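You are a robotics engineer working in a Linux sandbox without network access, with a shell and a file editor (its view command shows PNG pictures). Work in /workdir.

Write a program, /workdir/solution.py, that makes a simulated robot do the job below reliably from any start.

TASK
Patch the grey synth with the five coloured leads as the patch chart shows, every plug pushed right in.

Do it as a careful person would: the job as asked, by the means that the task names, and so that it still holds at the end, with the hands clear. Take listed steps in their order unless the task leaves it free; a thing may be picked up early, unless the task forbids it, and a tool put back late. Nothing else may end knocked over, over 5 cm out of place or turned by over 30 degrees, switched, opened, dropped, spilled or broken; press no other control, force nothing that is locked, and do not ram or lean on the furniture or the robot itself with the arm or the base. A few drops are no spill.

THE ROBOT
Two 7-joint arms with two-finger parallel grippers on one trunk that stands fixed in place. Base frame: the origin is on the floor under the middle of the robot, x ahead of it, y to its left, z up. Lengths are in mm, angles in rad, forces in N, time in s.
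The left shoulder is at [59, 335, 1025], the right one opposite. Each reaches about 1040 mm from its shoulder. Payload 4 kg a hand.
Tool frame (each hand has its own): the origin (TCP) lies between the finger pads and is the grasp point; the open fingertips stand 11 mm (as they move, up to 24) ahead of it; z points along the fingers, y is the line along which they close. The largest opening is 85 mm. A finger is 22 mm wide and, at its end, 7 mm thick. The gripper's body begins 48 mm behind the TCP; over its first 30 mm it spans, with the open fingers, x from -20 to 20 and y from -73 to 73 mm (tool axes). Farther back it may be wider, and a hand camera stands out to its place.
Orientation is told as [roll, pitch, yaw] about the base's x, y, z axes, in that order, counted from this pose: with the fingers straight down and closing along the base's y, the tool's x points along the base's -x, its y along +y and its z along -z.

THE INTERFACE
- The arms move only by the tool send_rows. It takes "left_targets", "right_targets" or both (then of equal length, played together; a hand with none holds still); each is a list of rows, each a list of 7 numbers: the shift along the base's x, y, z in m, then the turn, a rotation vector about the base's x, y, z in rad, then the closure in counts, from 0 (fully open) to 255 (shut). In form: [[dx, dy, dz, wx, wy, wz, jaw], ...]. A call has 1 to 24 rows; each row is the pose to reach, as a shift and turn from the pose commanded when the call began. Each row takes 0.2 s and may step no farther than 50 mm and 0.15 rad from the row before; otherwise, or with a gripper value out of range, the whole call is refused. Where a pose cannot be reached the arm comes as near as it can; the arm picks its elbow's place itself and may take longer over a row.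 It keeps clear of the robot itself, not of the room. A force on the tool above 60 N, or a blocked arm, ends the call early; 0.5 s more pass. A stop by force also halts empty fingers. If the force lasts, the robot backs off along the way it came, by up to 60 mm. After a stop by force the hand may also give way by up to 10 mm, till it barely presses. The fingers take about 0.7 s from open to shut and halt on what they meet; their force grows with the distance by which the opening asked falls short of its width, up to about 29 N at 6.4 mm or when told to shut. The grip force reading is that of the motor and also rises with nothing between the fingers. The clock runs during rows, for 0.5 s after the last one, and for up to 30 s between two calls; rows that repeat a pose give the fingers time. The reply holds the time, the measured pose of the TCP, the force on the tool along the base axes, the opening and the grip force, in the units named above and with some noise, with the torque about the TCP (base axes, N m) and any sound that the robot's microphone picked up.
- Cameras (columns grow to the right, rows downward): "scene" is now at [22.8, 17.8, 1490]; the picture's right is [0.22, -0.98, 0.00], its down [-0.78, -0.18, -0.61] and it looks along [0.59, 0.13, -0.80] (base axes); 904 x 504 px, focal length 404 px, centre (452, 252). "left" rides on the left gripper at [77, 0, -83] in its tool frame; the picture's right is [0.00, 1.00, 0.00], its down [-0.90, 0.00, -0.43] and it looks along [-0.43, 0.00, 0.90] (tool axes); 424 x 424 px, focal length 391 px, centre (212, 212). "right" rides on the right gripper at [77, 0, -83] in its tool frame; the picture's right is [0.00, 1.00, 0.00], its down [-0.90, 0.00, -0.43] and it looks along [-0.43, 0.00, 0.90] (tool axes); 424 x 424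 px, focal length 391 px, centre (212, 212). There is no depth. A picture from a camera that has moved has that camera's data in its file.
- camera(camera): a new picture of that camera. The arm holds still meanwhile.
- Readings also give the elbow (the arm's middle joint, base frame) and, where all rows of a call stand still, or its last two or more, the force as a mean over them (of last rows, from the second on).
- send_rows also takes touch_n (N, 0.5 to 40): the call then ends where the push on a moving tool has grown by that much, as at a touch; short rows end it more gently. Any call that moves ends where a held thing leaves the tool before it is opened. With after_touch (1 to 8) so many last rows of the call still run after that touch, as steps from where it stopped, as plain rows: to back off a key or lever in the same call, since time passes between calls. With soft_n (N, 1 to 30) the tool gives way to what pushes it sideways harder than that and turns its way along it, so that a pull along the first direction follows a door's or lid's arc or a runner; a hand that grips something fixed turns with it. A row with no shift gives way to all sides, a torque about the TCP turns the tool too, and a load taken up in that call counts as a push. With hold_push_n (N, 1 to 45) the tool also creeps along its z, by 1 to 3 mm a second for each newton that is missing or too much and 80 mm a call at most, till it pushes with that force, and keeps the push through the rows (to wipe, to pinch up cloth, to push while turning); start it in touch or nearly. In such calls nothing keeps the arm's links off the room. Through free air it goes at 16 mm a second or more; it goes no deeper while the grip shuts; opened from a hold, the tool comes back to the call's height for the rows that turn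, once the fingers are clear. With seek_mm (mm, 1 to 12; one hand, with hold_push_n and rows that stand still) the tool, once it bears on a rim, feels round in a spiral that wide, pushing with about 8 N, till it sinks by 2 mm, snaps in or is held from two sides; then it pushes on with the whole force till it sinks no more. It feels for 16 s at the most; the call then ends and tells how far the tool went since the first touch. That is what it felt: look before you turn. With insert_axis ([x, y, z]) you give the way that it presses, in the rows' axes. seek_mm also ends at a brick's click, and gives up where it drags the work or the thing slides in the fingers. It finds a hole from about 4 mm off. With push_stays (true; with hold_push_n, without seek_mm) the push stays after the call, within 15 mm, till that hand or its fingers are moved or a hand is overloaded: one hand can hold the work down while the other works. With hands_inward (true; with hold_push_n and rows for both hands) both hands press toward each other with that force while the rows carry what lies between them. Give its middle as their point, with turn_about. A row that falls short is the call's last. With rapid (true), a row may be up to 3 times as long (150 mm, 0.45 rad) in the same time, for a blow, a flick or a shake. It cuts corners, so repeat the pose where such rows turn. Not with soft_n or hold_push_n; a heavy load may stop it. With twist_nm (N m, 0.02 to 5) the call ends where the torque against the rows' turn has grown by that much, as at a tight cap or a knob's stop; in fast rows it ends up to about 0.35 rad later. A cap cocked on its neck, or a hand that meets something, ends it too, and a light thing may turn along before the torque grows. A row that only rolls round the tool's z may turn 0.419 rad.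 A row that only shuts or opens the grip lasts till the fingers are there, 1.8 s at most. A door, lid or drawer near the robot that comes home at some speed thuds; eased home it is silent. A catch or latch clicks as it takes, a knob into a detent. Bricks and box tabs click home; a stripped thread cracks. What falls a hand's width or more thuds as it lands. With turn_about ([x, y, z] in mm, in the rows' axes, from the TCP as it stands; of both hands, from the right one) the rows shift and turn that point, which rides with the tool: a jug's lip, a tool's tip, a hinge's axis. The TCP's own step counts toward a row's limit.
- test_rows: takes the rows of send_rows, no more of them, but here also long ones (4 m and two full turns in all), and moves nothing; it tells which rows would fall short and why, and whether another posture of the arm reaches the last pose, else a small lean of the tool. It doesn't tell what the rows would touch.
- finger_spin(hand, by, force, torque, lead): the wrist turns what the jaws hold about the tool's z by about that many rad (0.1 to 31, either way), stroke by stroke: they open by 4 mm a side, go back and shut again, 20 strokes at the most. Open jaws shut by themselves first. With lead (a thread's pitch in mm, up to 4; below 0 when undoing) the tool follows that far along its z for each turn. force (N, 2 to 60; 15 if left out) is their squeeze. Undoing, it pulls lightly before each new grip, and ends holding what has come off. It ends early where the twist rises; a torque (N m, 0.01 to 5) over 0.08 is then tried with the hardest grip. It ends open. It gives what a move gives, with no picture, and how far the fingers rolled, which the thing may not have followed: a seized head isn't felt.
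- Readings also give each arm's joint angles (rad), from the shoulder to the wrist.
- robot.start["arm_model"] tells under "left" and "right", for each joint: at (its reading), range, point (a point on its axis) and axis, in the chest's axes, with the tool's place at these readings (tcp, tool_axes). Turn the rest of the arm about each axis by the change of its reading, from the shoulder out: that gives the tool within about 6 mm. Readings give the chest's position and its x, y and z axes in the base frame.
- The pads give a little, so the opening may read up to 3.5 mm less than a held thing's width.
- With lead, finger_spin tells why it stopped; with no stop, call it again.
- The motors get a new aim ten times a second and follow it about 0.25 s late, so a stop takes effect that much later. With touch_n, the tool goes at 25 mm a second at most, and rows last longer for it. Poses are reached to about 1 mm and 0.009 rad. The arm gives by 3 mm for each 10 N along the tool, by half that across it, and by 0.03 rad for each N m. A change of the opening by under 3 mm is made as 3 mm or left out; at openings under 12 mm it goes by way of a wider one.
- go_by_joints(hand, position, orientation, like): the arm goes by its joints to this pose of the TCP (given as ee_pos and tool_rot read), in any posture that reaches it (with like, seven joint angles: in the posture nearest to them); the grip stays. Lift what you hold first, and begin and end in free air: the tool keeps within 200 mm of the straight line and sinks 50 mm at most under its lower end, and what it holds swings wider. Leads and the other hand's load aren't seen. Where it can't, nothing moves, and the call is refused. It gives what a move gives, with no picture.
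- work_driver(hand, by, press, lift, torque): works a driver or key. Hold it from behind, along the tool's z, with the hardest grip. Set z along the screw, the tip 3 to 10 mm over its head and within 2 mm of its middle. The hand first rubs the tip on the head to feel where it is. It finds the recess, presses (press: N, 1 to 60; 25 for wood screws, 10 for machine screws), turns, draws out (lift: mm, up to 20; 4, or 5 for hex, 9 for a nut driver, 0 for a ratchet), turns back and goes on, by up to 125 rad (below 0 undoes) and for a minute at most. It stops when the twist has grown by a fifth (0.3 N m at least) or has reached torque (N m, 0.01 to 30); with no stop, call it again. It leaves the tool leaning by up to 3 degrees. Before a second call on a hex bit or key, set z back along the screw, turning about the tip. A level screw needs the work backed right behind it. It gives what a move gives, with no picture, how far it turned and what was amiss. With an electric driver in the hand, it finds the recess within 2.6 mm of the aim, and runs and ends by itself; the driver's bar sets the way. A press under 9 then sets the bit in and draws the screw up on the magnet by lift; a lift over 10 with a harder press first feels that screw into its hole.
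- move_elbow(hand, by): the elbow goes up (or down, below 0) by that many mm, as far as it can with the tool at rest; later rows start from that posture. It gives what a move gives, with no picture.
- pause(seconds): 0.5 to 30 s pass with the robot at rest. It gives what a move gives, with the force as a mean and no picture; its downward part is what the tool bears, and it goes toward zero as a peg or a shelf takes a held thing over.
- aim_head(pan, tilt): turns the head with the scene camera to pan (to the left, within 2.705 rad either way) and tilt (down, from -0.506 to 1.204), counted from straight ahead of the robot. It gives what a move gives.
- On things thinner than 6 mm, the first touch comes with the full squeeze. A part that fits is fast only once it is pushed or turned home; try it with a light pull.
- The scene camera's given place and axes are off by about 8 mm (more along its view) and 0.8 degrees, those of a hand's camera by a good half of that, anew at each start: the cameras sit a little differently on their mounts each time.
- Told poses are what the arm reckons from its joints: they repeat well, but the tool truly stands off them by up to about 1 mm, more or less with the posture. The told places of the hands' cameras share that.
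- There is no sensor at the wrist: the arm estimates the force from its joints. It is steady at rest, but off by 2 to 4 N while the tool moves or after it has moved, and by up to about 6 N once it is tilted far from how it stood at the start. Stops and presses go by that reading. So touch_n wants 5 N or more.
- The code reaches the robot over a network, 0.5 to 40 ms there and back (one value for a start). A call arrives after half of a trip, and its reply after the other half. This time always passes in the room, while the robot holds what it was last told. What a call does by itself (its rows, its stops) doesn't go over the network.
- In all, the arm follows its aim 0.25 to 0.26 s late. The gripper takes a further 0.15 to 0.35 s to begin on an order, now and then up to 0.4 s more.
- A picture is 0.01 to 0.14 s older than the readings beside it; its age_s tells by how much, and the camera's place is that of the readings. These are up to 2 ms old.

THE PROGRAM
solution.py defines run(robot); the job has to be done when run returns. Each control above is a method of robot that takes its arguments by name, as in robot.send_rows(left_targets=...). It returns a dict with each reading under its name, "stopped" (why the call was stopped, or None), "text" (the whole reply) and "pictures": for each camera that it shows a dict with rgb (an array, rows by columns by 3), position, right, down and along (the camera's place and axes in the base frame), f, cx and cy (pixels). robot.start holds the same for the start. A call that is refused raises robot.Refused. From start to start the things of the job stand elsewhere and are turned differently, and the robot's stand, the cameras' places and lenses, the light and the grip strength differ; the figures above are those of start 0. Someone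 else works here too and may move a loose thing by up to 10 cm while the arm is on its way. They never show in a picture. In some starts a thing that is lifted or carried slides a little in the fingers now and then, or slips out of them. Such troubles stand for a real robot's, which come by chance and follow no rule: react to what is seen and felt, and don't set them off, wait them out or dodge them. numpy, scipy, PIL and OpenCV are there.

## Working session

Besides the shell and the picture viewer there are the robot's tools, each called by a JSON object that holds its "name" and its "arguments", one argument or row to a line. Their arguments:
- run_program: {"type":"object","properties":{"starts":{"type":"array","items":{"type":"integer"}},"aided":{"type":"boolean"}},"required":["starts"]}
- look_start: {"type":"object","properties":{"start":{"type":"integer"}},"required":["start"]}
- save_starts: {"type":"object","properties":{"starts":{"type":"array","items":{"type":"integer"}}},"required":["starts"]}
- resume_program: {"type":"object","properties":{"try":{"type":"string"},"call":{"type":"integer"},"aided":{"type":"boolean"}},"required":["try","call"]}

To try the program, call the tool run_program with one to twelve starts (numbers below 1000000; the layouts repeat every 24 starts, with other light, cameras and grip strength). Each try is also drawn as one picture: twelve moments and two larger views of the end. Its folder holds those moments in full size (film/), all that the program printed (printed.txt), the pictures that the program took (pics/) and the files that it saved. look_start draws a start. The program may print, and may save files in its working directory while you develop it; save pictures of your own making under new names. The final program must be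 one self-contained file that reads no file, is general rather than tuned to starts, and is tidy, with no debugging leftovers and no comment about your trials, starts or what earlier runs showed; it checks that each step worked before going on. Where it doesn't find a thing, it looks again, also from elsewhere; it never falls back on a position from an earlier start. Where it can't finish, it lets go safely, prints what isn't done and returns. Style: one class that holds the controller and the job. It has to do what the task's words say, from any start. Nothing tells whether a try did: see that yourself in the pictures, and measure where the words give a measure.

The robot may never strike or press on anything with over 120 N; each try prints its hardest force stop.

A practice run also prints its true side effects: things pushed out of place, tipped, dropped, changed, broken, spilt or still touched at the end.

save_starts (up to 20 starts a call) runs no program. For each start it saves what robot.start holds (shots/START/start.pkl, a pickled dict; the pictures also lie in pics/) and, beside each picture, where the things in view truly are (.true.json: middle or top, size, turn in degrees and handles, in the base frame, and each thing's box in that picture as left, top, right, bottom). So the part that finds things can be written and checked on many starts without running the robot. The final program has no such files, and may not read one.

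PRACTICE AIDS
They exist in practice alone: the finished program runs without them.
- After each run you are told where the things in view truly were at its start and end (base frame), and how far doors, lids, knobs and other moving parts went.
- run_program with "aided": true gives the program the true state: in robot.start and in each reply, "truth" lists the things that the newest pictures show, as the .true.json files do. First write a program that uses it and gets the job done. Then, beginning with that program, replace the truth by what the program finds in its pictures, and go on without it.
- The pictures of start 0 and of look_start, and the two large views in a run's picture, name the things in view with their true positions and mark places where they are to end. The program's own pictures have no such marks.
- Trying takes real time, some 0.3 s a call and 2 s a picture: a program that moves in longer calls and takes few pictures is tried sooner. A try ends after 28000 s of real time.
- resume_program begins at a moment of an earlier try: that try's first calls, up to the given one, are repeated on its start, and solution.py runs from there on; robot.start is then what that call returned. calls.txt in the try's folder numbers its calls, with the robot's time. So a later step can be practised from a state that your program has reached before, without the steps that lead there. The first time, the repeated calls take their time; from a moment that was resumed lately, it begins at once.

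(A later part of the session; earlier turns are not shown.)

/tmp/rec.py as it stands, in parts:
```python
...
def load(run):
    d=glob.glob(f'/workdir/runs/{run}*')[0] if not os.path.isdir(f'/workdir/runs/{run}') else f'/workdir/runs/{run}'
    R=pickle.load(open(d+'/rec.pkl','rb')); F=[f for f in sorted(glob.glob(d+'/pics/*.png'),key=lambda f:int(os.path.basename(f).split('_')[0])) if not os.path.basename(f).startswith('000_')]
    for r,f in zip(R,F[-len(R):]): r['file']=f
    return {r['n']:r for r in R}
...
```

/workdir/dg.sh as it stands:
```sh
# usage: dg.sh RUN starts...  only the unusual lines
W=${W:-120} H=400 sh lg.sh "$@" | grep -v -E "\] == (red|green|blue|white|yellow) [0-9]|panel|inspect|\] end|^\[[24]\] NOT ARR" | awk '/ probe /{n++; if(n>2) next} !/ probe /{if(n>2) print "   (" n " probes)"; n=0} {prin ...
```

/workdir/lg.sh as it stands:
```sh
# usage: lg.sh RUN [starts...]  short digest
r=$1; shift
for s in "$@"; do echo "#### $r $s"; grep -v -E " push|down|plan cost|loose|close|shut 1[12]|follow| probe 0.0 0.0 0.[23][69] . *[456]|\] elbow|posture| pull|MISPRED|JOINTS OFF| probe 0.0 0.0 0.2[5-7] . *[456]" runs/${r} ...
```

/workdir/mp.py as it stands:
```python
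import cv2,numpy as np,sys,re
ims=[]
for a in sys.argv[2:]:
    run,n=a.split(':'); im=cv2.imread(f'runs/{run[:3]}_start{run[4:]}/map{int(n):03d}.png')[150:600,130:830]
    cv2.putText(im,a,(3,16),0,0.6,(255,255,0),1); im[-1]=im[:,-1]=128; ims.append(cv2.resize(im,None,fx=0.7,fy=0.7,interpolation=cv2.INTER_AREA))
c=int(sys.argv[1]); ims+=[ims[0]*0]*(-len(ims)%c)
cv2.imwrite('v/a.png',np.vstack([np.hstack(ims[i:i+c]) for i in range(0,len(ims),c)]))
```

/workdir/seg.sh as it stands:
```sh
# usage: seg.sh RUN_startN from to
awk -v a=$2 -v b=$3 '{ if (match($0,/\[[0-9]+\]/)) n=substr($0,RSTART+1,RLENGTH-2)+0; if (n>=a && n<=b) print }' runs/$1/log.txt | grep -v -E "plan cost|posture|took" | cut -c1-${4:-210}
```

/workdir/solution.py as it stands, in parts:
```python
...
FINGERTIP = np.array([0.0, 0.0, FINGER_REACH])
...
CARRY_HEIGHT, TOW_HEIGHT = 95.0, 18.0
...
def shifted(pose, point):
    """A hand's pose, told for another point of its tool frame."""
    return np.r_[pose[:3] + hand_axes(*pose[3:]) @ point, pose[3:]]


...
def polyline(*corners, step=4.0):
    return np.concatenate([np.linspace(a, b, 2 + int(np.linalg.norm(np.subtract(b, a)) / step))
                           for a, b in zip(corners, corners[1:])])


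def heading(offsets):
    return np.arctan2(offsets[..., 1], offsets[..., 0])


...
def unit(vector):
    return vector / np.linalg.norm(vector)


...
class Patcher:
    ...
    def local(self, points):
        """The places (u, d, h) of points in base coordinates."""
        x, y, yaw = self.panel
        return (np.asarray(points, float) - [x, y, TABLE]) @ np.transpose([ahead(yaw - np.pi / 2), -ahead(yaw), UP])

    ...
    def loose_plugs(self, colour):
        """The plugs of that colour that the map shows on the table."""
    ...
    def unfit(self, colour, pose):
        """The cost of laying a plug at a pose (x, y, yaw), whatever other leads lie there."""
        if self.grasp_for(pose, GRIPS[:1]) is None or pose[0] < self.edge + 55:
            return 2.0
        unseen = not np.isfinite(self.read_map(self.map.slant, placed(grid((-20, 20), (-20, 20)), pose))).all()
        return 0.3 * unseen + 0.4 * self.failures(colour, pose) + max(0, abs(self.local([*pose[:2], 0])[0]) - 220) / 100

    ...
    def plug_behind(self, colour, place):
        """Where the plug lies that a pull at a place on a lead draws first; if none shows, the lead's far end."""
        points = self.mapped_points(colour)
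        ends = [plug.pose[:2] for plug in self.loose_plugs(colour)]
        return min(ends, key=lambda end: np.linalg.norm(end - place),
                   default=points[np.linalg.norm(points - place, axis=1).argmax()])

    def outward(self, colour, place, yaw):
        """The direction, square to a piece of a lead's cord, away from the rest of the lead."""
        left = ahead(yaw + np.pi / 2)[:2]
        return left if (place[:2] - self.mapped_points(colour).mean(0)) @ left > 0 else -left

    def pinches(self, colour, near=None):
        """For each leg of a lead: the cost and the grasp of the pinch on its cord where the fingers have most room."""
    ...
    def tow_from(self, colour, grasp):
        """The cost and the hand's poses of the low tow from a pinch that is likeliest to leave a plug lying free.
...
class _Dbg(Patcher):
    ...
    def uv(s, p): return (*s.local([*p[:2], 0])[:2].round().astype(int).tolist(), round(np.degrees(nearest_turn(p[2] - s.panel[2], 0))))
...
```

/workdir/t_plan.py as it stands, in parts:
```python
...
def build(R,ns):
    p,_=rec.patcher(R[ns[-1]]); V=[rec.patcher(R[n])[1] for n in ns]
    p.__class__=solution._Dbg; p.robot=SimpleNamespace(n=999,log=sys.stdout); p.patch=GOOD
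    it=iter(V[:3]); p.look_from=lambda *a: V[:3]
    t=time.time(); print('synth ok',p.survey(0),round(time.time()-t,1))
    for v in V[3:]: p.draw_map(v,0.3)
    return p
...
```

{"name": "run_program", "arguments": {
  "starts": [56,50,49,60,71,55,51,67,48,52,53,54]
}}

```text
start 56: the program ran to its end; ended at 926 s after 458 calls; force stops 0; side effects: none; picture: runs/024_start56/film.png
truly, at the start (base frame, mm): green patch lead middle [596.0, 414.0, 733.0]; green plug middle [687.0, 392.0, 736.0], turned -116.0 degrees; green plug middle [668.0, 354.0, 736.0], turned -116.0 degrees; red patch lead middle [494.0, 269.0, 733.0]; red plug middle [585.0, 295.0, 736.0], turned -87.0 degrees; red plug middle [585.0, 253.0, 736.0], turned -84.0 degrees; white patch lead middle [461.0, 182.0, 733.0]; white plug middle [551.0, 188.0, 736.0], turned -95.0 degrees; white plug middle [553.0, 174.0, 736.0], turned -87.0 degrees; yellow patch lead middle [509.0, 97.0, 736.0]; yellow plug middle [593.0, 111.0, 737.0], turned 108.0 degrees; yellow plug middle [602.0, 85.0, 736.0], turned 77.0 degrees; blue patch lead middle [517.0, 23.0, 733.0]; blue plug middle [616.0, 3.0, 736.0], turned -110.0 degrees; blue plug middle [586.0, -27.0, 736.0], turned -106.0 degrees; model head middle [511.0, -206.0, 740.0], turned -60.0 degrees
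truly, at the end (base frame, mm): green patch lead middle [596.0, 136.0, 764.0]; green plug middle [687.0, 145.0, 767.0], turned -103.0 degrees; green plug middle [674.0, 90.0, 802.0], turned -103.0 degrees; red patch lead middle [626.0, 253.0, 789.0]; red plug middle [717.0, 275.0, 802.0], turned 77.0 degrees; white patch lead middle [580.0, 56.0, 772.0]; white plug middle [662.0, 34.0, 767.0], turned -103.0 degrees; white plug middle [666.0, 53.0, 802.0], turned 77.0 degrees; yellow patch lead middle [615.0, 209.0, 775.0]; yellow plug middle [683.0, 127.0, 802.0], turned 77.0 degrees; yellow plug middle [713.0, 256.0, 767.0], turned 77.0 degrees; blue patch lead middle [599.0, 154.0, 767.0]; blue plug middle [678.0, 108.0, 767.0], turned 77.0 degrees; blue plug middle [692.0, 164.0, 802.0], turned -103.0 degrees; patch synth middle [749.0, 141.0, 780.0], turned -103.0 degrees; model hip block middle [515.0, -310.0, 742.0], turned -78.0 degrees
filled 10 time 925.7 attempts 14

start 50: the program ran to its end; ended at 739 s after 377 calls; force stops 0; side effects: none; picture: runs/024_start50/film.png
truly, at the start (base frame, mm): green patch lead middle [613.0, 293.0, 733.0]; green plug middle [703.0, 319.0, 736.0], turned -86.0 degrees; green plug middle [706.0, 277.0, 736.0], turned -86.0 degrees; red patch lead middle [463.0, 219.0, 733.0]; red plug middle [557.0, 223.0, 736.0], turned -101.0 degrees; red plug middle [549.0, 181.0, 736.0], turned -101.0 degrees; white patch lead middle [490.0, 142.0, 733.0]; white plug middle [583.0, 137.0, 736.0], turned -106.0 degrees; white plug middle [572.0, 96.0, 736.0], turned -106.0 degrees; yellow patch lead middle [488.0, 61.0, 733.0]; yellow plug middle [581.0, 46.0, 736.0], turned -112.0 degrees;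 yellow plug middle [565.0, 7.0, 736.0], turned -112.0 degrees; blue patch lead middle [504.0, -106.0, 733.0]; blue plug middle [590.0, -68.0, 736.0], turned -79.0 degrees; blue plug middle [598.0, -109.0, 736.0], turned -79.0 degrees; model head middle [511.0, -256.0, 740.0], turned -60.0 degrees
truly, at the end (base frame, mm): green patch lead middle [608.0, -1.0, 761.0]; green plug middle [683.0, 49.0, 767.0], turned -76.0 degrees; green plug middle [697.0, -7.0, 802.0], turned -76.0 degrees; red patch lead middle [578.0, 117.0, 786.0]; red plug middle [674.0, 86.0, 767.0], turned -76.0 degrees; red plug middle [650.0, 178.0, 802.0], turned 104.0 degrees; white patch lead middle [627.0, -77.0, 773.0]; white plug middle [711.0, -62.0, 767.0], turned -76.0 degrees; white plug middle [706.0, -43.0, 802.0], turned 104.0 degrees; yellow patch lead middle [589.0, 73.0, 772.0]; yellow plug middle [655.0, 159.0, 767.0], turned -76.0 degrees; yellow plug middle [688.0, 30.0, 802.0], turned -76.0 degrees; blue patch lead middle [602.0, 18.0, 766.0]; blue plug middle [692.0, 12.0, 767.0], turned 104.0 degrees; blue plug middle [678.0, 67.0, 802.0], turned -76.0 degrees; patch synth middle [740.0, 73.0, 780.0], turned -76.0 degrees
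filled 10 time 738.6 attempts 11

start 49: the program ran to its end; ended at 753 s after 373 calls; force stops 0; side effects: none; picture: runs/024_start49/film.png
truly, at the start (base frame, mm): green patch lead middle [603.0, 371.0, 733.0]; green plug middle [693.0, 398.0, 736.0], turned -85.0 degrees; green plug middle [696.0, 357.0, 736.0], turned -85.0 degrees; red patch lead middle [508.0, 251.0, 733.0]; red plug middle [602.0, 258.0, 736.0], turned -99.0 degrees; red plug middle [595.0, 217.0, 736.0], turned -99.0 degrees; white patch lead middle [515.0, 157.0, 733.0]; white plug middle [605.0, 129.0, 736.0], turned -120.0 degrees; white plug middle [584.0, 93.0, 736.0], turned -120.0 degrees; yellow patch lead middle [488.0, 26.0, 733.0]; yellow plug middle [579.0, 51.0, 736.0], turned -87.0 degrees; yellow plug middle [581.0, 9.0, 736.0], turned -87.0 degrees; blue patch lead middle [483.0, -102.0, 733.0]; blue plug middle [576.0, -87.0, 736.0], turned -94.0 degrees; blue plug middle [573.0, -129.0, 736.0], turned -94.0 degrees; model head middle [511.0, -255.0, 740.0], turned -60.0 degrees
truly, at the end (base frame, mm): green patch lead middle [574.0, 73.0, 783.0]; green plug middle [656.0, 37.0, 802.0], turned 81.0 degrees; green plug middle [665.0, 93.0, 767.0], turned -99.0 degrees; red patch lead middle [597.0, 197.0, 787.0]; red plug middle [671.0, 130.0, 767.0], turned -99.0 degrees; red plug middle [687.0, 224.0, 802.0], turned 81.0 degrees; white patch lead middle [564.0, 9.0, 765.0]; white plug middle [650.0, -1.0, 802.0], turned -99.0 degrees; white plug middle [647.0, -20.0, 767.0], turned -99.0 degrees; yellow patch lead middle [590.0, 148.0, 785.0]; yellow plug middle [662.0, 74.0, 802.0], turned 80.0 degrees; yellow plug middle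 [684.0, 205.0, 767.0], turned -99.0 degrees; blue patch lead middle [576.0, 97.0, 770.0]; blue plug middle [659.0, 55.0, 767.0], turned 81.0 degrees; blue plug middle [668.0, 112.0, 802.0], turned -100.0 degrees; patch synth middle [728.0, 92.0, 780.0], turned -99.0 degrees
filled 10 time 753.3 attempts 11

start 60: the program ran to its end; ended at 819 s after 395 calls; force stops 0; side effects: none; picture: runs/024_start60/film.png
truly, at the start (base frame, mm): green patch lead middle [566.0, 461.0, 733.0]; green plug middle [654.0, 492.0, 736.0], turned -83.0 degrees; green plug middle [659.0, 450.0, 736.0], turned -83.0 degrees; red patch lead middle [466.0, 386.0, 733.0]; red plug middle [558.0, 407.0, 736.0], turned -90.0 degrees; red plug middle [558.0, 365.0, 736.0], turned -90.0 degrees; white patch lead middle [512.0, 323.0, 733.0]; white plug middle [605.0, 335.0, 736.0], turned -95.0 degrees; white plug middle [601.0, 293.0, 736.0], turned -95.0 degrees; yellow patch lead middle [506.0, 222.0, 733.0]; yellow plug middle [599.0, 231.0, 736.0], turned -98.0 degrees; yellow plug middle [594.0, 189.0, 736.0], turned -97.0 degrees; blue patch lead middle [499.0, 44.0, 733.0]; blue plug middle [593.0, 50.0, 736.0], turned -100.0 degrees; blue plug middle [586.0, 9.0, 736.0], turned -100.0 degrees; model head middle [461.0, -156.0, 740.0], turned -60.0 degrees
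truly, at the end (base frame, mm): green patch lead middle [560.0, 210.0, 784.0]; green plug middle [644.0, 180.0, 802.0], turned 86.0 degrees; green plug middle [648.0, 236.0, 767.0], turned -94.0 degrees; red patch lead middle [572.0, 334.0, 788.0]; red plug middle [651.0, 274.0, 767.0], turned -95.0 degrees; red plug middle [658.0, 369.0, 802.0], turned 85.0 degrees; white patch lead middle [555.0, 137.0, 773.0]; white plug middle [640.0, 123.0, 767.0], turned -94.0 degrees; white plug middle [641.0, 142.0, 802.0], turned 86.0 degrees; yellow patch lead middle [568.0, 285.0, 784.0]; yellow plug middle [647.0, 218.0, 802.0], turned 86.0 degrees; yellow plug middle [657.0, 350.0, 767.0], turned -94.0 degrees; blue patch lead middle [561.0, 240.0, 765.0]; blue plug middle [650.0, 255.0, 802.0], turned -94.0 degrees; blue plug middle [645.0, 199.0, 767.0], turned -94.0 degrees; patch synth middle [710.0, 241.0, 780.0], turned -94.0 degrees
filled 10 time 819.0 attempts 11

start 71: the program ran to its end; ended at 775 s after 382 calls; force stops 0; side effects: none; picture: runs/024_start71/film.png
truly, at the start (base frame, mm): green patch lead middle [467.0, 465.0, 733.0]; green plug middle [558.0, 448.0, 736.0], turned -114.0 degrees; green plug middle [542.0, 409.0, 736.0], turned -114.0 degrees; red patch lead middle [487.0, 371.0, 733.0]; red plug middle [579.0, 354.0, 736.0], turned -114.0 degrees; red plug middle [562.0, 316.0, 736.0], turned -114.0 degrees; white patch lead middle [464.0, 246.0, 736.0]; white plug middle [549.0, 263.0, 737.0], turned 107.0 degrees; white plug middle [555.0, 244.0, 736.0], turned 83.0 degrees; yellow patch lead middle [491.0, 156.0, 733.0]; yellow plug middle [586.0, 149.0, 736.0], turned -102.0 degrees; yellow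 plug middle [572.0, 110.0, 736.0], turned -109.0 degrees; blue patch lead middle [454.0, 45.0, 733.0]; blue plug middle [546.0, 65.0, 736.0], turned -91.0 degrees; blue plug middle [545.0, 23.0, 736.0], turned -91.0 degrees; model head middle [511.0, -156.0, 740.0], turned -60.0 degrees
truly, at the end (base frame, mm): green patch lead middle [599.0, 272.0, 771.0]; green plug middle [675.0, 218.0, 802.0], turned -108.0 degrees; red patch lead middle [647.0, 385.0, 776.0]; red plug middle [733.0, 399.0, 802.0], turned -108.0 degrees; white patch lead middle [579.0, 199.0, 767.0]; white plug middle [663.0, 182.0, 802.0], turned -108.0 degrees; white plug middle [658.0, 164.0, 767.0], turned 72.0 degrees; yellow patch lead middle [627.0, 346.0, 778.0]; yellow plug middle [686.0, 254.0, 802.0], turned -108.0 degrees; yellow plug middle [727.0, 381.0, 767.0], turned 72.0 degrees; blue patch lead middle [607.0, 293.0, 766.0]; blue plug middle [698.0, 291.0, 802.0], turned -108.0 degrees; blue plug middle [681.0, 236.0, 767.0], turned -108.0 degrees; patch synth middle [754.0, 263.0, 780.0], turned -108.0 degrees; model hip block middle [515.0, -260.0, 742.0], turned -78.0 degrees; lamp arm middle [608.0, -138.0, 759.0], turned -100.0 degrees
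filled 10 time 775.5 attempts 11

start 55: the program ran to its end; ended at 832 s after 416 calls; force stops 0; side effects: none; picture: runs/024_start55/film.png
truly, at the start (base frame, mm): green patch lead middle [603.0, 352.0, 733.0]; green plug middle [690.0, 387.0, 736.0], turned -81.0 degrees; green plug middle [697.0, 345.0, 736.0], turned -81.0 degrees; red patch lead middle [501.0, 248.0, 733.0]; red plug middle [595.0, 249.0, 736.0], turned -103.0 degrees; red plug middle [586.0, 208.0, 736.0], turned -102.0 degrees; white patch lead middle [502.0, 133.0, 733.0]; white plug middle [595.0, 126.0, 736.0], turned -107.0 degrees; white plug middle [583.0, 86.0, 736.0], turned -107.0 degrees; yellow patch lead middle [454.0, 39.0, 733.0]; yellow plug middle [548.0, 43.0, 736.0], turned -100.0 degrees; yellow plug middle [541.0, 2.0, 736.0], turned -100.0 degrees; blue patch lead middle [595.0, -146.0, 733.0]; blue plug middle [666.0, -85.0, 736.0], turned -62.0 degrees; blue plug middle [685.0, -122.0, 736.0], turned -62.0 degrees; model head middle [511.0, -256.0, 740.0], turned -60.0 degrees
truly, at the end (base frame, mm): green patch lead middle [560.0, 95.0, 764.0]; green plug middle [647.0, 124.0, 767.0], turned -91.0 degrees; green plug middle [646.0, 67.0, 802.0], turned -91.0 degrees; red patch lead middle [565.0, 217.0, 789.0]; red plug middle [648.0, 162.0, 767.0], turned -91.0 degrees; red plug middle [650.0, 257.0, 802.0], turned 89.0 degrees; white patch lead middle [559.0, 27.0, 764.0]; white plug middle [645.0, 29.0, 802.0], turned -91.0 degrees; white plug middle [645.0, 10.0, 767.0], turned -91.0 degrees; yellow patch lead middle [564.0, 168.0, 782.0]; yellow plug middle [647.0, 105.0, 802.0], turned 89.0 degrees; yellow plug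 middle [649.0, 238.0, 767.0], turned -91.0 degrees; blue patch lead middle [560.0, 123.0, 764.0]; blue plug middle [647.0, 143.0, 802.0], turned -91.0 degrees; blue plug middle [646.0, 86.0, 767.0], turned -91.0 degrees; patch synth middle [709.0, 132.0, 780.0], turned -91.0 degrees
filled 10 time 831.7 attempts 12

start 51: the program ran to its end; ended at 831 s after 409 calls; force stops 0; side effects: none; picture: runs/024_start51/film.png
truly, at the start (base frame, mm): green patch lead middle [431.0, 274.0, 733.0]; green plug middle [506.0, 328.0, 736.0], turned -65.0 degrees; green plug middle [524.0, 294.0, 736.0], turned -69.0 degrees; red patch lead middle [456.0, 208.0, 733.0]; red plug middle [548.0, 228.0, 736.0], turned -87.0 degrees; red plug middle [548.0, 187.0, 736.0], turned -93.0 degrees; white patch lead middle [460.0, 137.0, 733.0]; white plug middle [551.0, 156.0, 736.0], turned -91.0 degrees; white plug middle [551.0, 114.0, 736.0], turned -91.0 degrees; yellow patch lead middle [434.0, 47.0, 733.0]; yellow plug middle [525.0, 71.0, 736.0], turned -88.0 degrees; yellow plug middle [527.0, 29.0, 736.0], turned -88.0 degrees; blue patch lead middle [436.0, -50.0, 733.0]; blue plug middle [524.0, -17.0, 736.0], turned -83.0 degrees; blue plug middle [530.0, -59.0, 736.0], turned -83.0 degrees; model head middle [461.0, -255.0, 740.0], turned -60.0 degrees
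truly, at the end (base frame, mm): green patch lead middle [517.0, 81.0, 784.0]; green plug middle [599.0, 44.0, 802.0], turned 81.0 degrees; green plug middle [607.0, 101.0, 767.0], turned -99.0 degrees; red patch lead middle [538.0, 204.0, 788.0]; red plug middle [613.0, 138.0, 767.0], turned -99.0 degrees; red plug middle [628.0, 232.0, 802.0], turned 81.0 degrees; white patch lead middle [507.0, 13.0, 774.0]; white plug middle [590.0, -12.0, 767.0], turned -99.0 degrees; white plug middle [593.0, 7.0, 802.0], turned 81.0 degrees; yellow patch lead middle [531.0, 154.0, 773.0]; yellow plug middle [605.0, 82.0, 802.0], turned 81.0 degrees; yellow plug middle [625.0, 213.0, 767.0], turned 81.0 degrees; blue patch lead middle [521.0, 112.0, 765.0]; blue plug middle [610.0, 119.0, 802.0], turned -99.0 degrees; blue plug middle [602.0, 63.0, 767.0], turned -99.0 degrees; patch synth middle [670.0, 100.0, 780.0], turned -99.0 degrees
filled 10 time 831.0 attempts 12

start 67: the program ran to its end; ended at 1492 s after 748 calls; force stops 0; side effects: none; picture: runs/024_start67/film.png
truly, at the start (base frame, mm): green patch lead middle [516.0, 381.0, 733.0]; green plug middle [605.0, 353.0, 736.0], turned -120.0 degrees; green plug middle [584.0, 317.0, 736.0], turned -120.0 degrees; red patch lead middle [429.0, 256.0, 733.0]; red plug middle [522.0, 243.0, 736.0], turned -111.0 degrees; red plug middle [507.0, 204.0, 736.0], turned -111.0 degrees; white patch lead middle [450.0, 86.0, 733.0]; white plug middle [536.0, 125.0, 736.0], turned -78.0 degrees; white plug middle [544.0, 84.0, 736.0], turned -78.0 degrees; yellow patch lead middle [454.0, 8.0, 733.0]; yellow plug middle [542.0, 40.0, 736.0], turned -83.0 degrees; yellow plug middle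 [547.0, -2.0, 736.0], turned -83.0 degrees; blue patch lead middle [568.0, -125.0, 733.0]; blue plug middle [662.0, -127.0, 736.0], turned -104.0 degrees; blue plug middle [651.0, -168.0, 736.0], turned -104.0 degrees; patch synth middle [650.0, 102.0, 780.0], turned -92.0 degrees
truly, at the end (base frame, mm): green patch lead middle [503.0, 68.0, 760.0]; green plug middle [589.0, 95.0, 767.0], turned -92.0 degrees; green plug middle [587.0, 38.0, 802.0], turned -92.0 degrees; red patch lead middle [512.0, 196.0, 762.0]; red plug middle [594.0, 228.0, 802.0], turned -92.0 degrees; red plug middle [590.0, 133.0, 767.0], turned -93.0 degrees; white patch lead middle [498.0, -8.0, 782.0]; white plug middle [585.0, -19.0, 767.0], turned -92.0 degrees; white plug middle [585.0, 0.0, 802.0], turned 88.0 degrees; yellow patch lead middle [508.0, 141.0, 764.0]; yellow plug middle [593.0, 209.0, 767.0], turned -92.0 degrees; yellow plug middle [588.0, 76.0, 802.0], turned -93.0 degrees; blue patch lead middle [507.0, 104.0, 765.0]; blue plug middle [588.0, 57.0, 767.0], turned 87.0 degrees; blue plug middle [590.0, 114.0, 802.0], turned -92.0 degrees; patch synth middle [651.0, 102.0, 780.0], turned -92.0 degrees
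filled 10 time 1492.4 attempts 26

start 48: the program ran to its end; ended at 767 s after 379 calls; force stops 0; side effects: none; picture: runs/024_start48/film.png
truly, at the start (base frame, mm): green patch lead middle [604.0, 402.0, 733.0]; green plug middle [698.0, 408.0, 736.0], turned -99.0 degrees; green plug middle [692.0, 366.0, 736.0], turned -99.0 degrees; red patch lead middle [557.0, 262.0, 733.0]; red plug middle [629.0, 322.0, 736.0], turned -63.0 degrees; red plug middle [648.0, 284.0, 736.0], turned -63.0 degrees; white patch lead middle [522.0, 154.0, 733.0]; white plug middle [616.0, 149.0, 736.0], turned -105.0 degrees; white plug middle [605.0, 109.0, 736.0], turned -105.0 degrees; yellow patch lead middle [470.0, 30.0, 733.0]; yellow plug middle [562.0, 52.0, 736.0], turned -90.0 degrees; yellow plug middle [562.0, 10.0, 736.0], turned -90.0 degrees; blue patch lead middle [518.0, -37.0, 733.0]; blue plug middle [609.0, -62.0, 736.0], turned -119.0 degrees; blue plug middle [589.0, -99.0, 736.0], turned -119.0 degrees; model head middle [511.0, -255.0, 740.0], turned -60.0 degrees
truly, at the end (base frame, mm): green patch lead middle [580.0, 25.0, 782.0]; green plug middle [668.0, 6.0, 802.0], turned 93.0 degrees; green plug middle [665.0, 63.0, 767.0], turned -87.0 degrees; red patch lead middle [576.0, 149.0, 789.0]; red plug middle [663.0, 101.0, 767.0], turned -87.0 degrees; red plug middle [658.0, 196.0, 802.0], turned 93.0 degrees; white patch lead middle [584.0, -48.0, 774.0]; white plug middle [671.0, -51.0, 767.0], turned -87.0 degrees; white plug middle [670.0, -32.0, 802.0], turned 93.0 degrees; yellow patch lead middle [578.0, 111.0, 781.0]; yellow plug middle [666.0, 44.0, 802.0], turned -87.0 degrees; yellow plug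 middle [659.0, 177.0, 767.0], turned 93.0 degrees; blue patch lead middle [577.0, 48.0, 771.0]; blue plug middle [667.0, 25.0, 767.0], turned 93.0 degrees; blue plug middle [664.0, 82.0, 802.0], turned -87.0 degrees; patch synth middle [726.0, 75.0, 780.0], turned -87.0 degrees
filled 10 time 767.2 attempts 11

start 52: the program ran to its end; ended at 869 s after 429 calls; force stops 0; side effects: none; picture: runs/024_start52/film.png
truly, at the start (base frame, mm): green patch lead middle [448.0, 282.0, 733.0]; green plug middle [538.0, 311.0, 736.0], turned -85.0 degrees; green plug middle [541.0, 269.0, 736.0], turned -85.0 degrees; red patch lead middle [410.0, 223.0, 733.0]; red plug middle [504.0, 231.0, 736.0], turned -98.0 degrees; red plug middle [498.0, 190.0, 736.0], turned -98.0 degrees; white patch lead middle [412.0, 153.0, 733.0]; white plug middle [505.0, 150.0, 736.0], turned -104.0 degrees; white plug middle [495.0, 110.0, 736.0], turned -104.0 degrees; yellow patch lead middle [571.0, -113.0, 733.0]; yellow plug middle [653.0, -67.0, 736.0], turned -74.0 degrees; yellow plug middle [665.0, -108.0, 736.0], turned -74.0 degrees; blue patch lead middle [454.0, -96.0, 733.0]; blue plug middle [545.0, -72.0, 736.0], turned -89.0 degrees; blue plug middle [546.0, -114.0, 736.0], turned -89.0 degrees; black piano key middle [478.0, -696.0, 744.0], turned -93.0 degrees
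truly, at the end (base frame, mm): green patch lead middle [572.0, 98.0, 763.0]; green plug middle [661.0, 122.0, 767.0], turned -94.0 degrees; green plug middle [657.0, 65.0, 802.0], turned -94.0 degrees; red patch lead middle [583.0, 219.0, 789.0]; red plug middle [663.0, 160.0, 767.0], turned -94.0 degrees; red plug middle [670.0, 255.0, 802.0], turned 86.0 degrees; white patch lead middle [567.0, 29.0, 766.0]; white plug middle [654.0, 27.0, 802.0], turned -94.0 degrees; white plug middle [653.0, 8.0, 767.0], turned -94.0 degrees; yellow patch lead middle [581.0, 170.0, 764.0]; yellow plug middle [669.0, 236.0, 767.0], turned -94.0 degrees; yellow plug middle [659.0, 103.0, 802.0], turned -94.0 degrees; blue patch lead middle [575.0, 127.0, 761.0]; blue plug middle [661.0, 141.0, 802.0], turned -95.0 degrees; blue plug middle [658.0, 84.0, 767.0], turned -94.0 degrees; patch synth middle [723.0, 127.0, 780.0], turned -94.0 degrees
filled 10 time 868.6 attempts 12

start 53: the program ran to its end; ended at 745 s after 360 calls; force stops 0; side effects: none; picture: runs/024_start53/film.png
truly, at the start (base frame, mm): green patch lead middle [474.0, 345.0, 733.0]; green plug middle [567.0, 352.0, 736.0], turned -98.0 degrees; green plug middle [561.0, 311.0, 736.0], turned -98.0 degrees; red patch lead middle [533.0, 205.0, 733.0]; red plug middle [624.0, 228.0, 736.0], turned -86.0 degrees; red plug middle [626.0, 191.0, 736.0], turned -90.0 degrees; white patch lead middle [515.0, 143.0, 733.0]; white plug middle [608.0, 129.0, 736.0], turned -108.0 degrees; white plug middle [593.0, 92.0, 736.0], turned -112.0 degrees; yellow patch lead middle [501.0, 26.0, 733.0]; yellow plug middle [594.0, 40.0, 736.0], turned -94.0 degrees; yellow plug middle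 [591.0, -2.0, 736.0], turned -94.0 degrees; blue patch lead middle [583.0, -127.0, 733.0]; blue plug middle [672.0, -96.0, 736.0], turned -84.0 degrees; blue plug middle [676.0, -138.0, 736.0], turned -84.0 degrees; model head middle [511.0, -256.0, 740.0], turned -60.0 degrees
truly, at the end (base frame, mm): green patch lead middle [612.0, 123.0, 772.0]; green plug middle [695.0, 80.0, 802.0], turned -100.0 degrees; green plug middle [705.0, 136.0, 767.0], turned 80.0 degrees; red patch lead middle [636.0, 232.0, 765.0]; red plug middle [728.0, 267.0, 802.0], turned -100.0 degrees; red plug middle [711.0, 173.0, 767.0], turned -100.0 degrees; white patch lead middle [602.0, 46.0, 766.0]; white plug middle [685.0, 24.0, 767.0], turned -100.0 degrees; white plug middle [688.0, 42.0, 802.0], turned -100.0 degrees; yellow patch lead middle [631.0, 190.0, 765.0]; yellow plug middle [725.0, 248.0, 767.0], turned -100.0 degrees; yellow plug middle [702.0, 117.0, 802.0], turned -100.0 degrees; blue patch lead middle [622.0, 149.0, 772.0]; blue plug middle [698.0, 98.0, 767.0], turned -100.0 degrees; blue plug middle [708.0, 154.0, 802.0], turned 80.0 degrees; patch synth middle [767.0, 134.0, 780.0], turned -100.0 degrees
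filled 10 time 745.4 attempts 10

start 54: the program ran to its end; ended at 889 s after 447 calls; force stops 0; side effects: none; picture: runs/024_start54/film.png
truly, at the start (base frame, mm): green patch lead middle [517.0, 470.0, 733.0]; green plug middle [605.0, 439.0, 736.0], turned -122.0 degrees; green plug middle [583.0, 403.0, 736.0], turned -122.0 degrees; red patch lead middle [460.0, 318.0, 733.0]; red plug middle [553.0, 306.0, 736.0], turned -111.0 degrees; red plug middle [538.0, 267.0, 736.0], turned -111.0 degrees; white patch lead middle [462.0, 134.0, 733.0]; white plug middle [545.0, 176.0, 736.0], turned -76.0 degrees; white plug middle [556.0, 136.0, 736.0], turned -76.0 degrees; yellow patch lead middle [440.0, 49.0, 733.0]; yellow plug middle [527.0, 86.0, 736.0], turned -79.0 degrees; yellow plug middle [534.0, 45.0, 736.0], turned -79.0 degrees; blue patch lead middle [556.0, -84.0, 733.0]; blue plug middle [649.0, -70.0, 736.0], turned -95.0 degrees; blue plug middle [645.0, -112.0, 736.0], turned -95.0 degrees; model head middle [461.0, -205.0, 740.0], turned -60.0 degrees
truly, at the end (base frame, mm): green patch lead middle [517.0, 98.0, 763.0]; green plug middle [605.0, 120.0, 767.0], turned -94.0 degrees; green plug middle [600.0, 63.0, 802.0], turned -94.0 degrees; red patch lead middle [527.0, 217.0, 789.0]; red plug middle [608.0, 158.0, 767.0], turned -95.0 degrees; red plug middle [615.0, 252.0, 802.0], turned 86.0 degrees; white patch lead middle [511.0, 18.0, 778.0]; white plug middle [596.0, 6.0, 767.0], turned -94.0 degrees; white plug middle [598.0, 25.0, 802.0], turned 85.0 degrees; yellow patch lead middle [524.0, 168.0, 783.0]; yellow plug middle [603.0, 101.0, 802.0], turned 86.0 degrees; yellow plug middle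 [613.0, 233.0, 767.0], turned -94.0 degrees; blue patch lead middle [517.0, 117.0, 766.0]; blue plug middle [602.0, 82.0, 767.0], turned 86.0 degrees; blue plug middle [606.0, 139.0, 802.0], turned -94.0 degrees; patch synth middle [667.0, 124.0, 780.0], turned -94.0 degrees
filled 10 time 889.1 attempts 13
```

```bash
cd /workdir; W=130 sh dg.sh 024 56 50 49 60 71 55 51 48 52 53 54 | grep -v "pinch at" | head -70; grep -h inspect runs/024_start{56,71}/log.txt
```

```text
#### 024 56
[162] == yellow lay
[172] tow 2.9 [118. 196.] [118. 196.] [123. 205.] [279. 218.]
[184] == yellow lay
[195] tow 2.9 [252. 231.] [252. 231.] [258. 238.] [118. 229.]
[207] == white lay
[218] tow 3.2 [ 7. 237.] [ 7. 237.] [ 6. 247.] [-222. 271.]
[298] == yellow lay
[309] tow 2.9 [157. 210.] [157. 210.] [156. 220.] [292. 147.]
#### 024 50
[115] probe 0.0 0.0 0.52 [ 5.03 -0.59 -1.01] [-5.6 0.6 0.9] roll 0.52
[222] == yellow lay
[232] tow 2.9 [-18. 192.] [-18. 192.] [-41. 224.] [ 71. 300.]
#### 024 49
[285] == white lay
[293] tow 2.9 [-13. 193.] [-13. 193.] [-17. 202.] [180. 234.]
#### 024 60
[239] == yellow lay
[248] tow 2.9 [ 56. 169.] [ 56. 169.] [ 55. 179.] [247. 234.]
#### 024 71
[221] == red lay
[231] tow 3.2 [ 2. 220.] [ 2. 220.] [ 1. 230.] [199. 211.]
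#### 024 55
[231] == red lay
[241] tow 2.8 [-126. 126.] [-126. 126.] [-128. 136.] [-249. 57.]
[254] == white lay
[265] tow 2.8 [ 24. 168.] [ 24. 168.] [ 26. 178.] [224. 197.]
#### 024 51
[158] == yellow lay
[167] tow 2.8 [103. 138.] [103. 138.] [136. 161.] [-168. 185.]
[312] == red lay
[323] tow 2.8 [-116. 145.] [-116. 145.] [-117. 155.] [-252. 153.]
#### 024 48
[224] == yellow lay
[234] tow 3.0 [ 10. 195.] [ 10. 195.] [ 10. 204.] [-127. 234.]
#### 024 52
[216] probe 0.0 0.0 0.26 [ 1.33 -1.1 0.79] [-8.4 0.8 4.5] roll 0.0
[221] probe 0.0 2.0 0.26 [ 4.19 -1.33 2.23] [-5.3 0.7 1.8] roll 0.0
   (4 probes)
[339] == white lay
[350] tow 2.7 [ 25. 237.] [ 25. 237.] [ 23. 247.] [154. 285.]
#### 024 53
#### 024 54
[99] == green lay
[109] tow 2.9 [-297. 104.] [-297. 104.] [-302. 113.] [-82. 243.]
[249] == yellow lay
[259] tow 2.9 [114. 174.] [114. 174.] [121. 182.] [292. 152.]
[341] == red lay
[350] tow 2.9 [-138. 154.] [-138. 154.] [-137. 164.] [-238. 221.]
[418] probe 0.0 0.0 0.26 [ 0.8 0.28 -0.14] [-10.5 0.9 1.9] roll 0.0
[423] probe 0.0 2.0 0.26 [1.24 0.73 1.59] [-13.3 1.9 2.6] roll 0.0
[454] inspect b3:-0.9 b11:-0.2 g10:-0.6 g5:-1.2 w13:-3.2 w6:3.7 y7:-0.4 y4:-0.7 r9:-0.7 r0:-1.0
[379] inspect g5:-1.0 g10:-0.9 b11:-0.9 b3:-0.9 y4:-0.9 y7:-0.5 w13:-3.4 w6:3.6 r9:-0.9 r0:-0.8
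```

```bash
cd /workdir && W=130 H=100 sh lg.sh 024 67
```

```text
#### 024 67
[22] panel [602.14 103.9 -0.04] [-1.87 -6.06 -8.24 -0. -0. 0. ] 34 wall 484 edge 344 
[29] == blue 3 (270, -63, -13) room 39 L[200. 105.]
[64] == blue 11 (158, 187, -90) room 19 
[95] == green 10 (-250, 5, -28) room 35 L[218. 105.]
[132] == green 5 (184, 187, -92) room 44 
[161] == yellow 4 (107, 49, 9) room 23 L[-106. 105.]
[194] == yellow 7 (-83, 189, 90) room 28 
[225] == red 9 (-137, 84, -19) room 34 L[-223. 105.]
[244] stalled [-0.1 0.6 2.9] 12.1
[264] inspect b3:-0.9 b11:-0.7 g10:-0.8 g5:-1.4 y4:-1.0 y7:-0.6
[271] == red 9 (-198, 188, 119) room 71 L[165. 105.]
[312] == red 0 (98, 178, -91) room 37 
[346] == white lay
[348] pinch at (51, 186, -10) (50, 170, 14) 0.0
[356] tow 2.7 [ 50. 170.] [ 50. 170.] [ 53. 180.] [-211. 174.]
[370] == white lay
[373] pinch at (-199, 195, -34) (-199, 195, -28) 0.0
[381] tow 2.3 [-199. 195.] [-199. 195.] [-208. 199.] [-289. 97.]
[394] == white lay
[402] == white lay
[410] == white lay
[417] == white lay
[420] pinch at (-244, 109, 74) None 0.0
[428] == white lay
[431] pinch at (-264, 103, -106) (-270, 102, -106) 0.0
[447] == white lay
[454] == white lay
[457] pinch at (-261, 87, -106) None 0.0
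[466] == white lay
[472] == white lay
[480] == white lay
[487] == white lay
[489] pinch at (-246, 109, 74) (-262, 103, -112) 0.0
[505] == white lay
[508] pinch at (-262, 103, -112) None 0.0
[517] == white lay
[525] == white lay
[533] == white lay
[536] pinch at (-275, 84, -106) (-257, 89, -106) 0.0
[550] == white lay
[553] pinch at (-226, 116, 74) (-242, 111, 68) 0.0
[564] == white lay
[567] pinch at (-247, 93, 68) (-263, 87, -106) 0.0
[573] NOT ARRIVED [524. 370. 774.3 -1.88 0. 0. ] [515.6 350.1 854.9 -0.79 0. 0.13] [-0.32 0.55 -0.3 1.84 0.1 0.69 0.79] [266.9, 40
[583] == white lay
[586] pinch at (-244, 111, 68) (-262, 103, -106) 0.0
[592] NOT ARRIVED [508. 370. 774.3 -1.88 0. 0. ] [500.3 351.4 855.3 -0.91 -0. 0.12] [-0.34 0.54 -0.31 1.87 0.09 0.7 0.92] [260.1, 
[601] == white lay
[603] pinch at (-232, 114, 74) (-248, 109, 68) 0.0
[617] == white lay
[620] pinch at (-220, 118, 74) (-236, 112, 68) 0.0
[632] == white lay
[635] pinch at (-261, 89, -106) (-274, 102, -106) 0.0
[651] == white lay
[654] pinch at (-270, 102, -106) (-260, 107, 68) 0.0
[662] tow 2.0 [-260. 107.] [-260. 107.] [-269. 104.] [-281. 241.]
[676] == white 13 (-206, 144, -55) room 76 L[-71. 105.]
[712] == white 6 (-40, 193, 88) room 52 
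[730] probe 0.0 0.0 0.26 [ 3.9 0.37 -0.58] [-4.7 0.5 1. ] roll 0.0
[745] inspect b3:-1.0 b11:-0.7 g10:-0.9 g5:-1.3 y4:-1.2 y7:-0.7 r9:-1.0 r0:-1.0 w13:-3.0 w6:0.1
[748] end 1492.4 real 1147 elbow -78 10
```

```bash
cd /workdir && sh seg.sh 024_start67 225 265 190; sh seg.sh 024_start67 428 447; sh seg.sh 024_start67 487 505;  sh seg.sh 024_start67 533 565; python3 mp.py 3 024_67:346 024_67:370 024_67:394 024_67:402 024_67:428 024_67:533 024_67:651 024_67:676
```

```text
[225] loose R(-137, 84, -19) R(-97, 98, -18) W(-20, 65, 14) W(22, 55, 15)
[225] == red 9 (-137, 84, -19) room 34 landing [-223.  105.  360.]
[228] close [((-98, 98, -19), 0.99, 6), ((-137, 84, -19), 0.99, 34)] 1
[232] down [-0.12  0.51 -0.04  0.   -0.   -0.  ] [ 0.1 -0.1  0.2]
[234] shut 12.1
[241]    follow 4 0.03 [-0.01  0.16 -0.01]
   [242] elbow [206.2, 177.0, 1388.9] [220.9, 205.9, 1392.9] [ 0.3 -0.4  1. ] 
   [244] elbow [296.0, 384.1, 1369.0] [291.1, 364.0, 1374.9] [-0.8  0.  -0.4] 
[244]    stalled [-0.1  0.6  2.9] 12.1
   [246] elbow [291.1, 364.0, 1374.9] [286.0, 339.0, 1380.1] [-0.1  0.1  0. ] 
   [248] elbow [304.9, 389.2, 1361.9] [302.1, 362.0, 1368.0] [-0.1 -0.1  0. ] 
[264]    follow 11 0.11 [0.35 0.02 0.05]
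[264] inspect b3:-0.9 b11:-0.7 g10:-0.8 g5:-1.4 y4:-1.0 y7:-0.6
[428] loose W(-166, 120, -110) W(-179, 131, -111)
[428] == white lay
[431] pinch at (-264, 103, -106) (-270, 102, -106) 0.0
[437] down [0.4  0.1  1.9  0.01 0.   0.  ] [-0.1 -0.2  2.1]
   [442] JOINTS OFF [ 1.4   0.01  0.42  2.2   0.65  0.74 -1.43] [-0.45  0.01 -0.46 -0.01  0.01  0.   -0.01]
[447] loose W(-164, 120, -108) W(-171, 133, -113)
[447] == white lay
[487] loose W(-164, 120, -107) W(-178, 132, -111)
[487] == white lay
[489] pinch at (-246, 109, 74) (-262, 103, -112) 0.0
   [492] elbow [270.9, 389.9, 1383.9] [270.9, 389.9, 1383.9] [ 0.1 -0.3  0. ] 
   [494] elbow [278.9, 407.9, 1376.0] [281.0, 365.1, 1381.0] [-0.1  0.2 -0.3] 
[496] down [ 0.2   0.1   2.5  -0.    0.   -0.01] [ 0.3 -0.5  7.1]
[505] loose W(-165, 120, -109) W(-179, 130, -111)
[505] == white lay
[533] loose W(-165, 121, -108) W(-178, 132, -111)
[533] == white lay
[536] pinch at (-275, 84, -106) (-257, 89, -106) 0.0
[541] down [ 0.3  0.2  1.8 -0.   0.   0. ] [-2.7 -0.1  3.7]
[550] loose W(-166, 120, -108) W(-179, 132, -109)
[550] == white lay
[553] pinch at (-226, 116, 74) (-242, 111, 68) 0.0
[557] down [ 0.3 -0.5  2.4 -0.  -0.   0. ] [0.4 0.7 5.8]
[564] loose W(-166, 120, -108) W(-179, 132, -108)
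[564] == white lay
```

View /workdir/v/a.png

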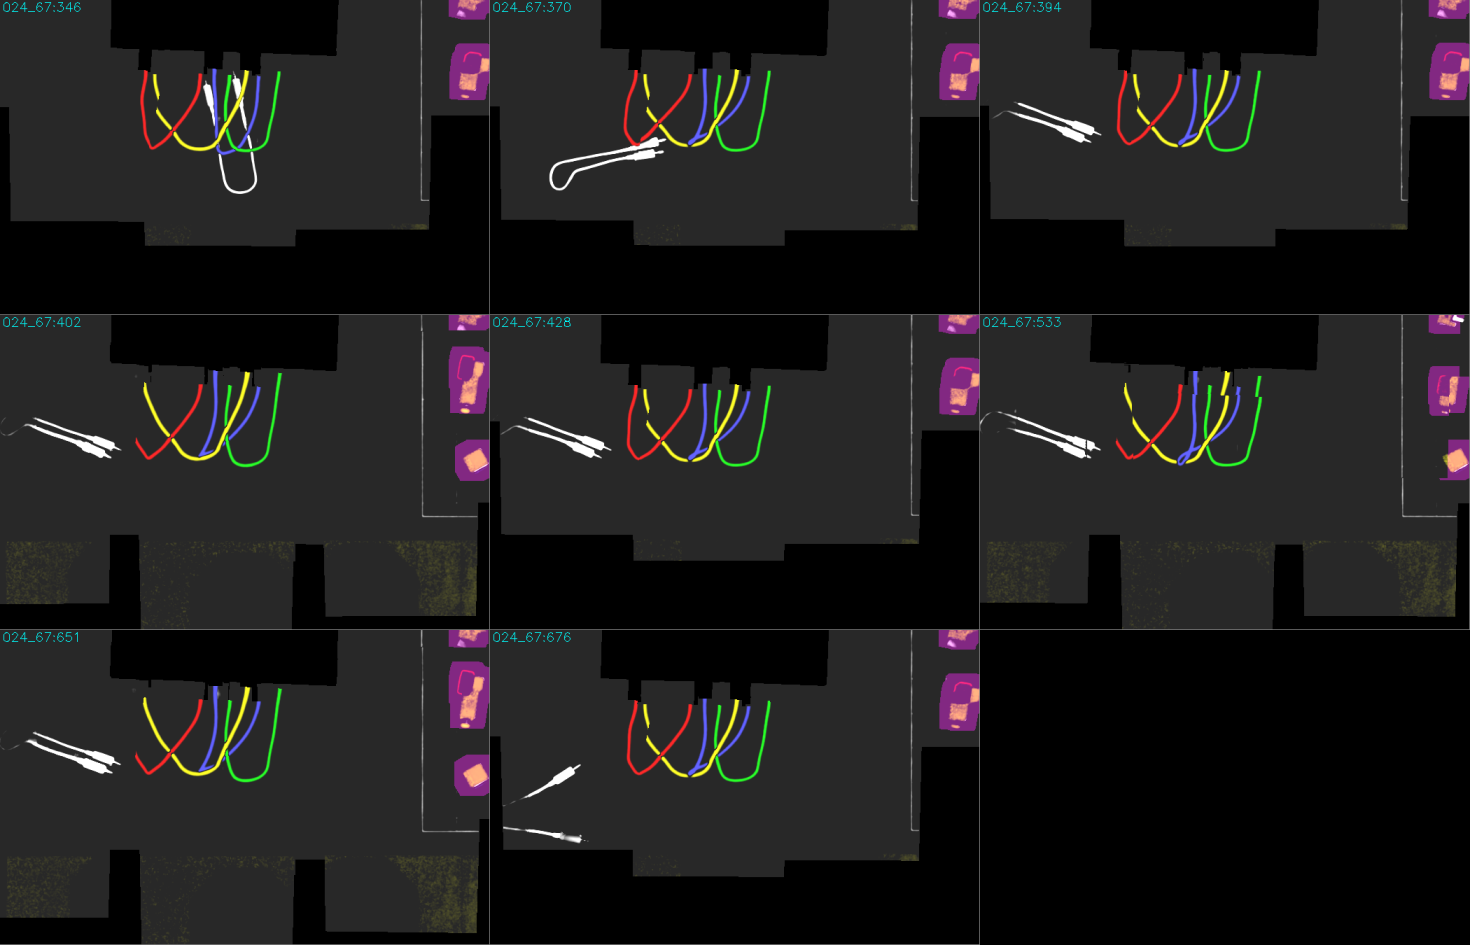

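```bash
cd /workdir && cat > t_why.py <<'EOF'
import rec,t_plan,sys,solution
from solution import *
R=rec.load(sys.argv[1]); n=int(sys.argv[2]); c=sys.argv[3]; k=int(sys.argv[4])
ns=[x for x in R if x<=n][-k:]; print(ns); p=t_plan.build(R,ns)
print('panel',p.panel,'edge',p.edge,'wall',p.wall,[p.uv(g.pose) for g in p.loose_plugs(c)])
for cost,g in p.pinches(c):
    tc,way=p.tow_from(c,g); pinch=shifted(g,FINGERTIP)[:2]; leg=p.plug_behind(c,pinch)-pinch; o=p.outward(c,pinch,g[3])
    print('pinch',p.uv(g[[0,1,3]]),round(cost,2),'tow',round(tc,2),way and [p.local(w[:3])[:2].round() for w in way],'leg',leg.round(),'out',o.round(2))
    for on in (-90,-30,30):
        row=[]
        for out in (105,135,165,195,225,255):
            C=pinch+np.array([(0,0),(-10,0),(on,out)])@[unit(leg),o]; lag=unit(unit(leg)-0.7*unit(C[2]-C[1])); plug=np.r_[C[2]+np.linalg.norm(leg)*lag,heading(lag)]
            way=[g+np.r_[x-pinch,TOW_HEIGHT,0,0,0] for x in C]
            row.append(f"{p.uv(plug)} u{p.unfit(c,plug):.1f} c{int(any(map(p.collides,polyline(*way,step=40))))}")
        print(on,*row)
EOF
python3 t_why.py 024_start67 346 white 3;  python3 t_why.py 024_start67 348 white 4; python3 t_why.py 024_start67 370 white 3
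```

```text
[340, 343, 346]
synth ok True 0.4
panel [601.92 104.21  -0.04] edge 344.1386648056034 wall 483.89626356368507 [(-19, 65, 14), (22, 54, 15)]
pinch (50, 170, 14) -1.45 tow 1.39 [array([ 50., 170.]), array([ 53., 180.]), array([-211.,  174.])] leg [117.  24.] out [-0.21  0.98]
-90 (-15, 165, -8) u0.0 c0 (-38, 173, -10) u0.0 c0 (-64, 181, -12) u0.0 c0 (-90, 189, -13) u0.0 c0 (-117, 197, -14) u0.0 c1 (-145, 204, -15) u0.0 c1
-30 (-9, 111, -18) u0.0 c0 (-36, 119, -18) u0.0 c0 (-64, 127, -19) u0.0 c0 (-93, 134, -19) u0.0 c0 (-121, 142, -20) u0.0 c0 (-150, 149, -20) u0.0 c0
30 (-4, 61, -27) u0.0 c0 (-35, 67, -26) u0.0 c0 (-66, 73, -25) u0.0 c0 (-96, 80, -25) u0.0 c0 (-126, 87, -24) u0.0 c0 (-156, 94, -24) u0.0 c0
pinch (51, 186, -10) -0.54 tow 0.64 [array([ 51., 186.]), array([ 53., 196.]), array([243., 220.])] leg [133.  24.] out [-0.21 -0.98]
-90 (110, 174, 28) u0.0 c0 (135, 181, 30) u0.0 c0 (162, 188, 31) u0.0 c0 (190, 194, 32) u0.0 c0 (218, 200, 33) u2.0 c0 (246, 206, 34) u2.0 c0
-30 (82, 124, 36) u0.0 c0 (110, 131, 37) u0.0 c0 (138, 137, 37) u0.0 c0 (167, 142, 37) u0.0 c0 (196, 148, 38) u0.0 c0 (226, 153, 38) u0.1 c0
30 (49, 84, 47) u0.0 c0 (81, 86, 46) u0.0 c0 (113, 89, 44) u0.0 c0 (143, 93, 44) u0.0 c0 (174, 97, 43) u0.0 c0 (204, 102, 43) u0.0 c0
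[340, 343, 346, 348]
synth ok True 0.3
panel [601.92 104.21  -0.04] edge 344.1386648056034 wall 483.89626356368507 [(-19, 65, 14), (22, 54, 15)]
pinch (7, 180, 14) -1.45 tow 0.79 [array([  7., 180.]), array([  9., 190.]), array([-247.,  212.])] leg [116.  22.] out [-0.21  0.98]
-90 (-59, 177, -8) u0.0 c0 (-83, 185, -11) u0.0 c0 (-108, 193, -13) u0.0 c0 (-135, 201, -14) u0.0 c1 (-162, 209, -15) u2.0 c1 (-189, 216, -16) u2.0 c1
-30 (-52, 123, -18) u0.0 c0 (-80, 131, -19) u0.0 c0 (-108, 138, -20) u0.0 c0 (-136, 146, -20) u0.0 c0 (-165, 153, -20) u0.0 c0 (-193, 161, -20) u0.0 c0
30 (-46, 72, -28) u0.0 c0 (-78, 79, -27) u0.0 c0 (-108, 85, -26) u0.0 c0 (-138, 92, -26) u0.0 c0 (-168, 99, -25) u0.0 c0 (-198, 106, -25) u0.0 c0
pinch (53, 178, 8) -0.93 tow 0.67 [array([ 53., 178.]), array([ 55., 188.]), array([230., 213.])] leg [125.  26.] out [ 0.1  -0.99]
-90 (107, 145, 34) u0.0 c0 (133, 144, 36) u0.0 c0 (159, 142, 38) u0.0 c0 (187, 139, 39) u0.0 c0 (215, 137, 40) u0.0 c0 (243, 134, 41) u0.2 c0
-30 (77, 100, 43) u0.0 c0 (105, 97, 44) u0.0 c0 (134, 93, 44) u0.0 c0 (163, 90, 45) u0.0 c0 (192, 86, 45) u0.0 c0 (222, 82, 45) u0.0 c0
30 (47, 59, 54) u2.0 c0 (78, 52, 52) u0.0 c0 (109, 46, 51) u2.0 c0 (140, 41, 51) u0.0 c0 (170, 36, 50) u0.0 c0 (200, 31, 50) u0.0 c0
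[365, 367, 370]
synth ok True 0.3
panel [601.92 104.21  -0.04] edge 344.1386648056034 wall 483.89626356368507 [(-91, 155, -78), (-79, 137, -73)]
pinch (-174, 176, -70) -0.53 tow 1.3 [array([-174.,  176.]), array([-183.,  179.]), array([-297.,  100.])] leg [ 18. -83.] out [-0.95 -0.31]
-90 (-157, 246, -53) u2.0 c1 (-149, 271, -50) u2.0 c1 (-141, 297, -48) u2.0 c1 (-132, 323, -47) u2.0 c1 (-123, 350, -46) u2.0 c1 (-114, 378, -45) u2.0 c1
-30 (-109, 219, -42) u2.0 c0 (-100, 247, -41) u2.0 c1 (-90, 274, -41) u2.0 c1 (-80, 302, -41) u2.0 c1 (-71, 330, -40) u2.0 c1 (-60, 358, -40) u2.0 c1
30 (-62, 196, -33) u0.0 c0 (-50, 225, -34) u2.0 c0 (-39, 254, -35) u2.0 c0 (-28, 282, -35) u2.0 c1 (-18, 311, -36) u2.0 c1 (-7, 339, -36) u2.0 c1
pinch (-199, 195, -34) -0.98 tow 1.29 [array([-199.,  195.]), array([-237.,  209.]), array([-280.,   82.])] leg [  36. -109.] out [0.59 0.81]
-90 (-256, 152, -82) u2.0 c1 (-281, 138, -84) u2.0 c1 (-305, 124, -85) u2.0 c1 (-330, 109, -86) u2.0 c1 (-355, 93, -86) u2.0 c1 (-380, 77, -87) u2.0 c1
-30 (-199, 144, -88) u0.0 c1 (-224, 128, -89) u2.0 c1 (-249, 112, -89) u2.0 c1 (-274, 96, -90) u2.0 c1 (-299, 80, -90) u2.0 c1 (-323, 63, -90) u2.0 c1
30 (-144, 145, -100) u0.0 c0 (-169, 125, -98) u0.0 c0 (-193, 105, -96) u0.0 c1 (-218, 87, -96) u0.0 c1 (-243, 69, -95) u2.0 c1 (-268, 51, -95) u2.0 c1
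```

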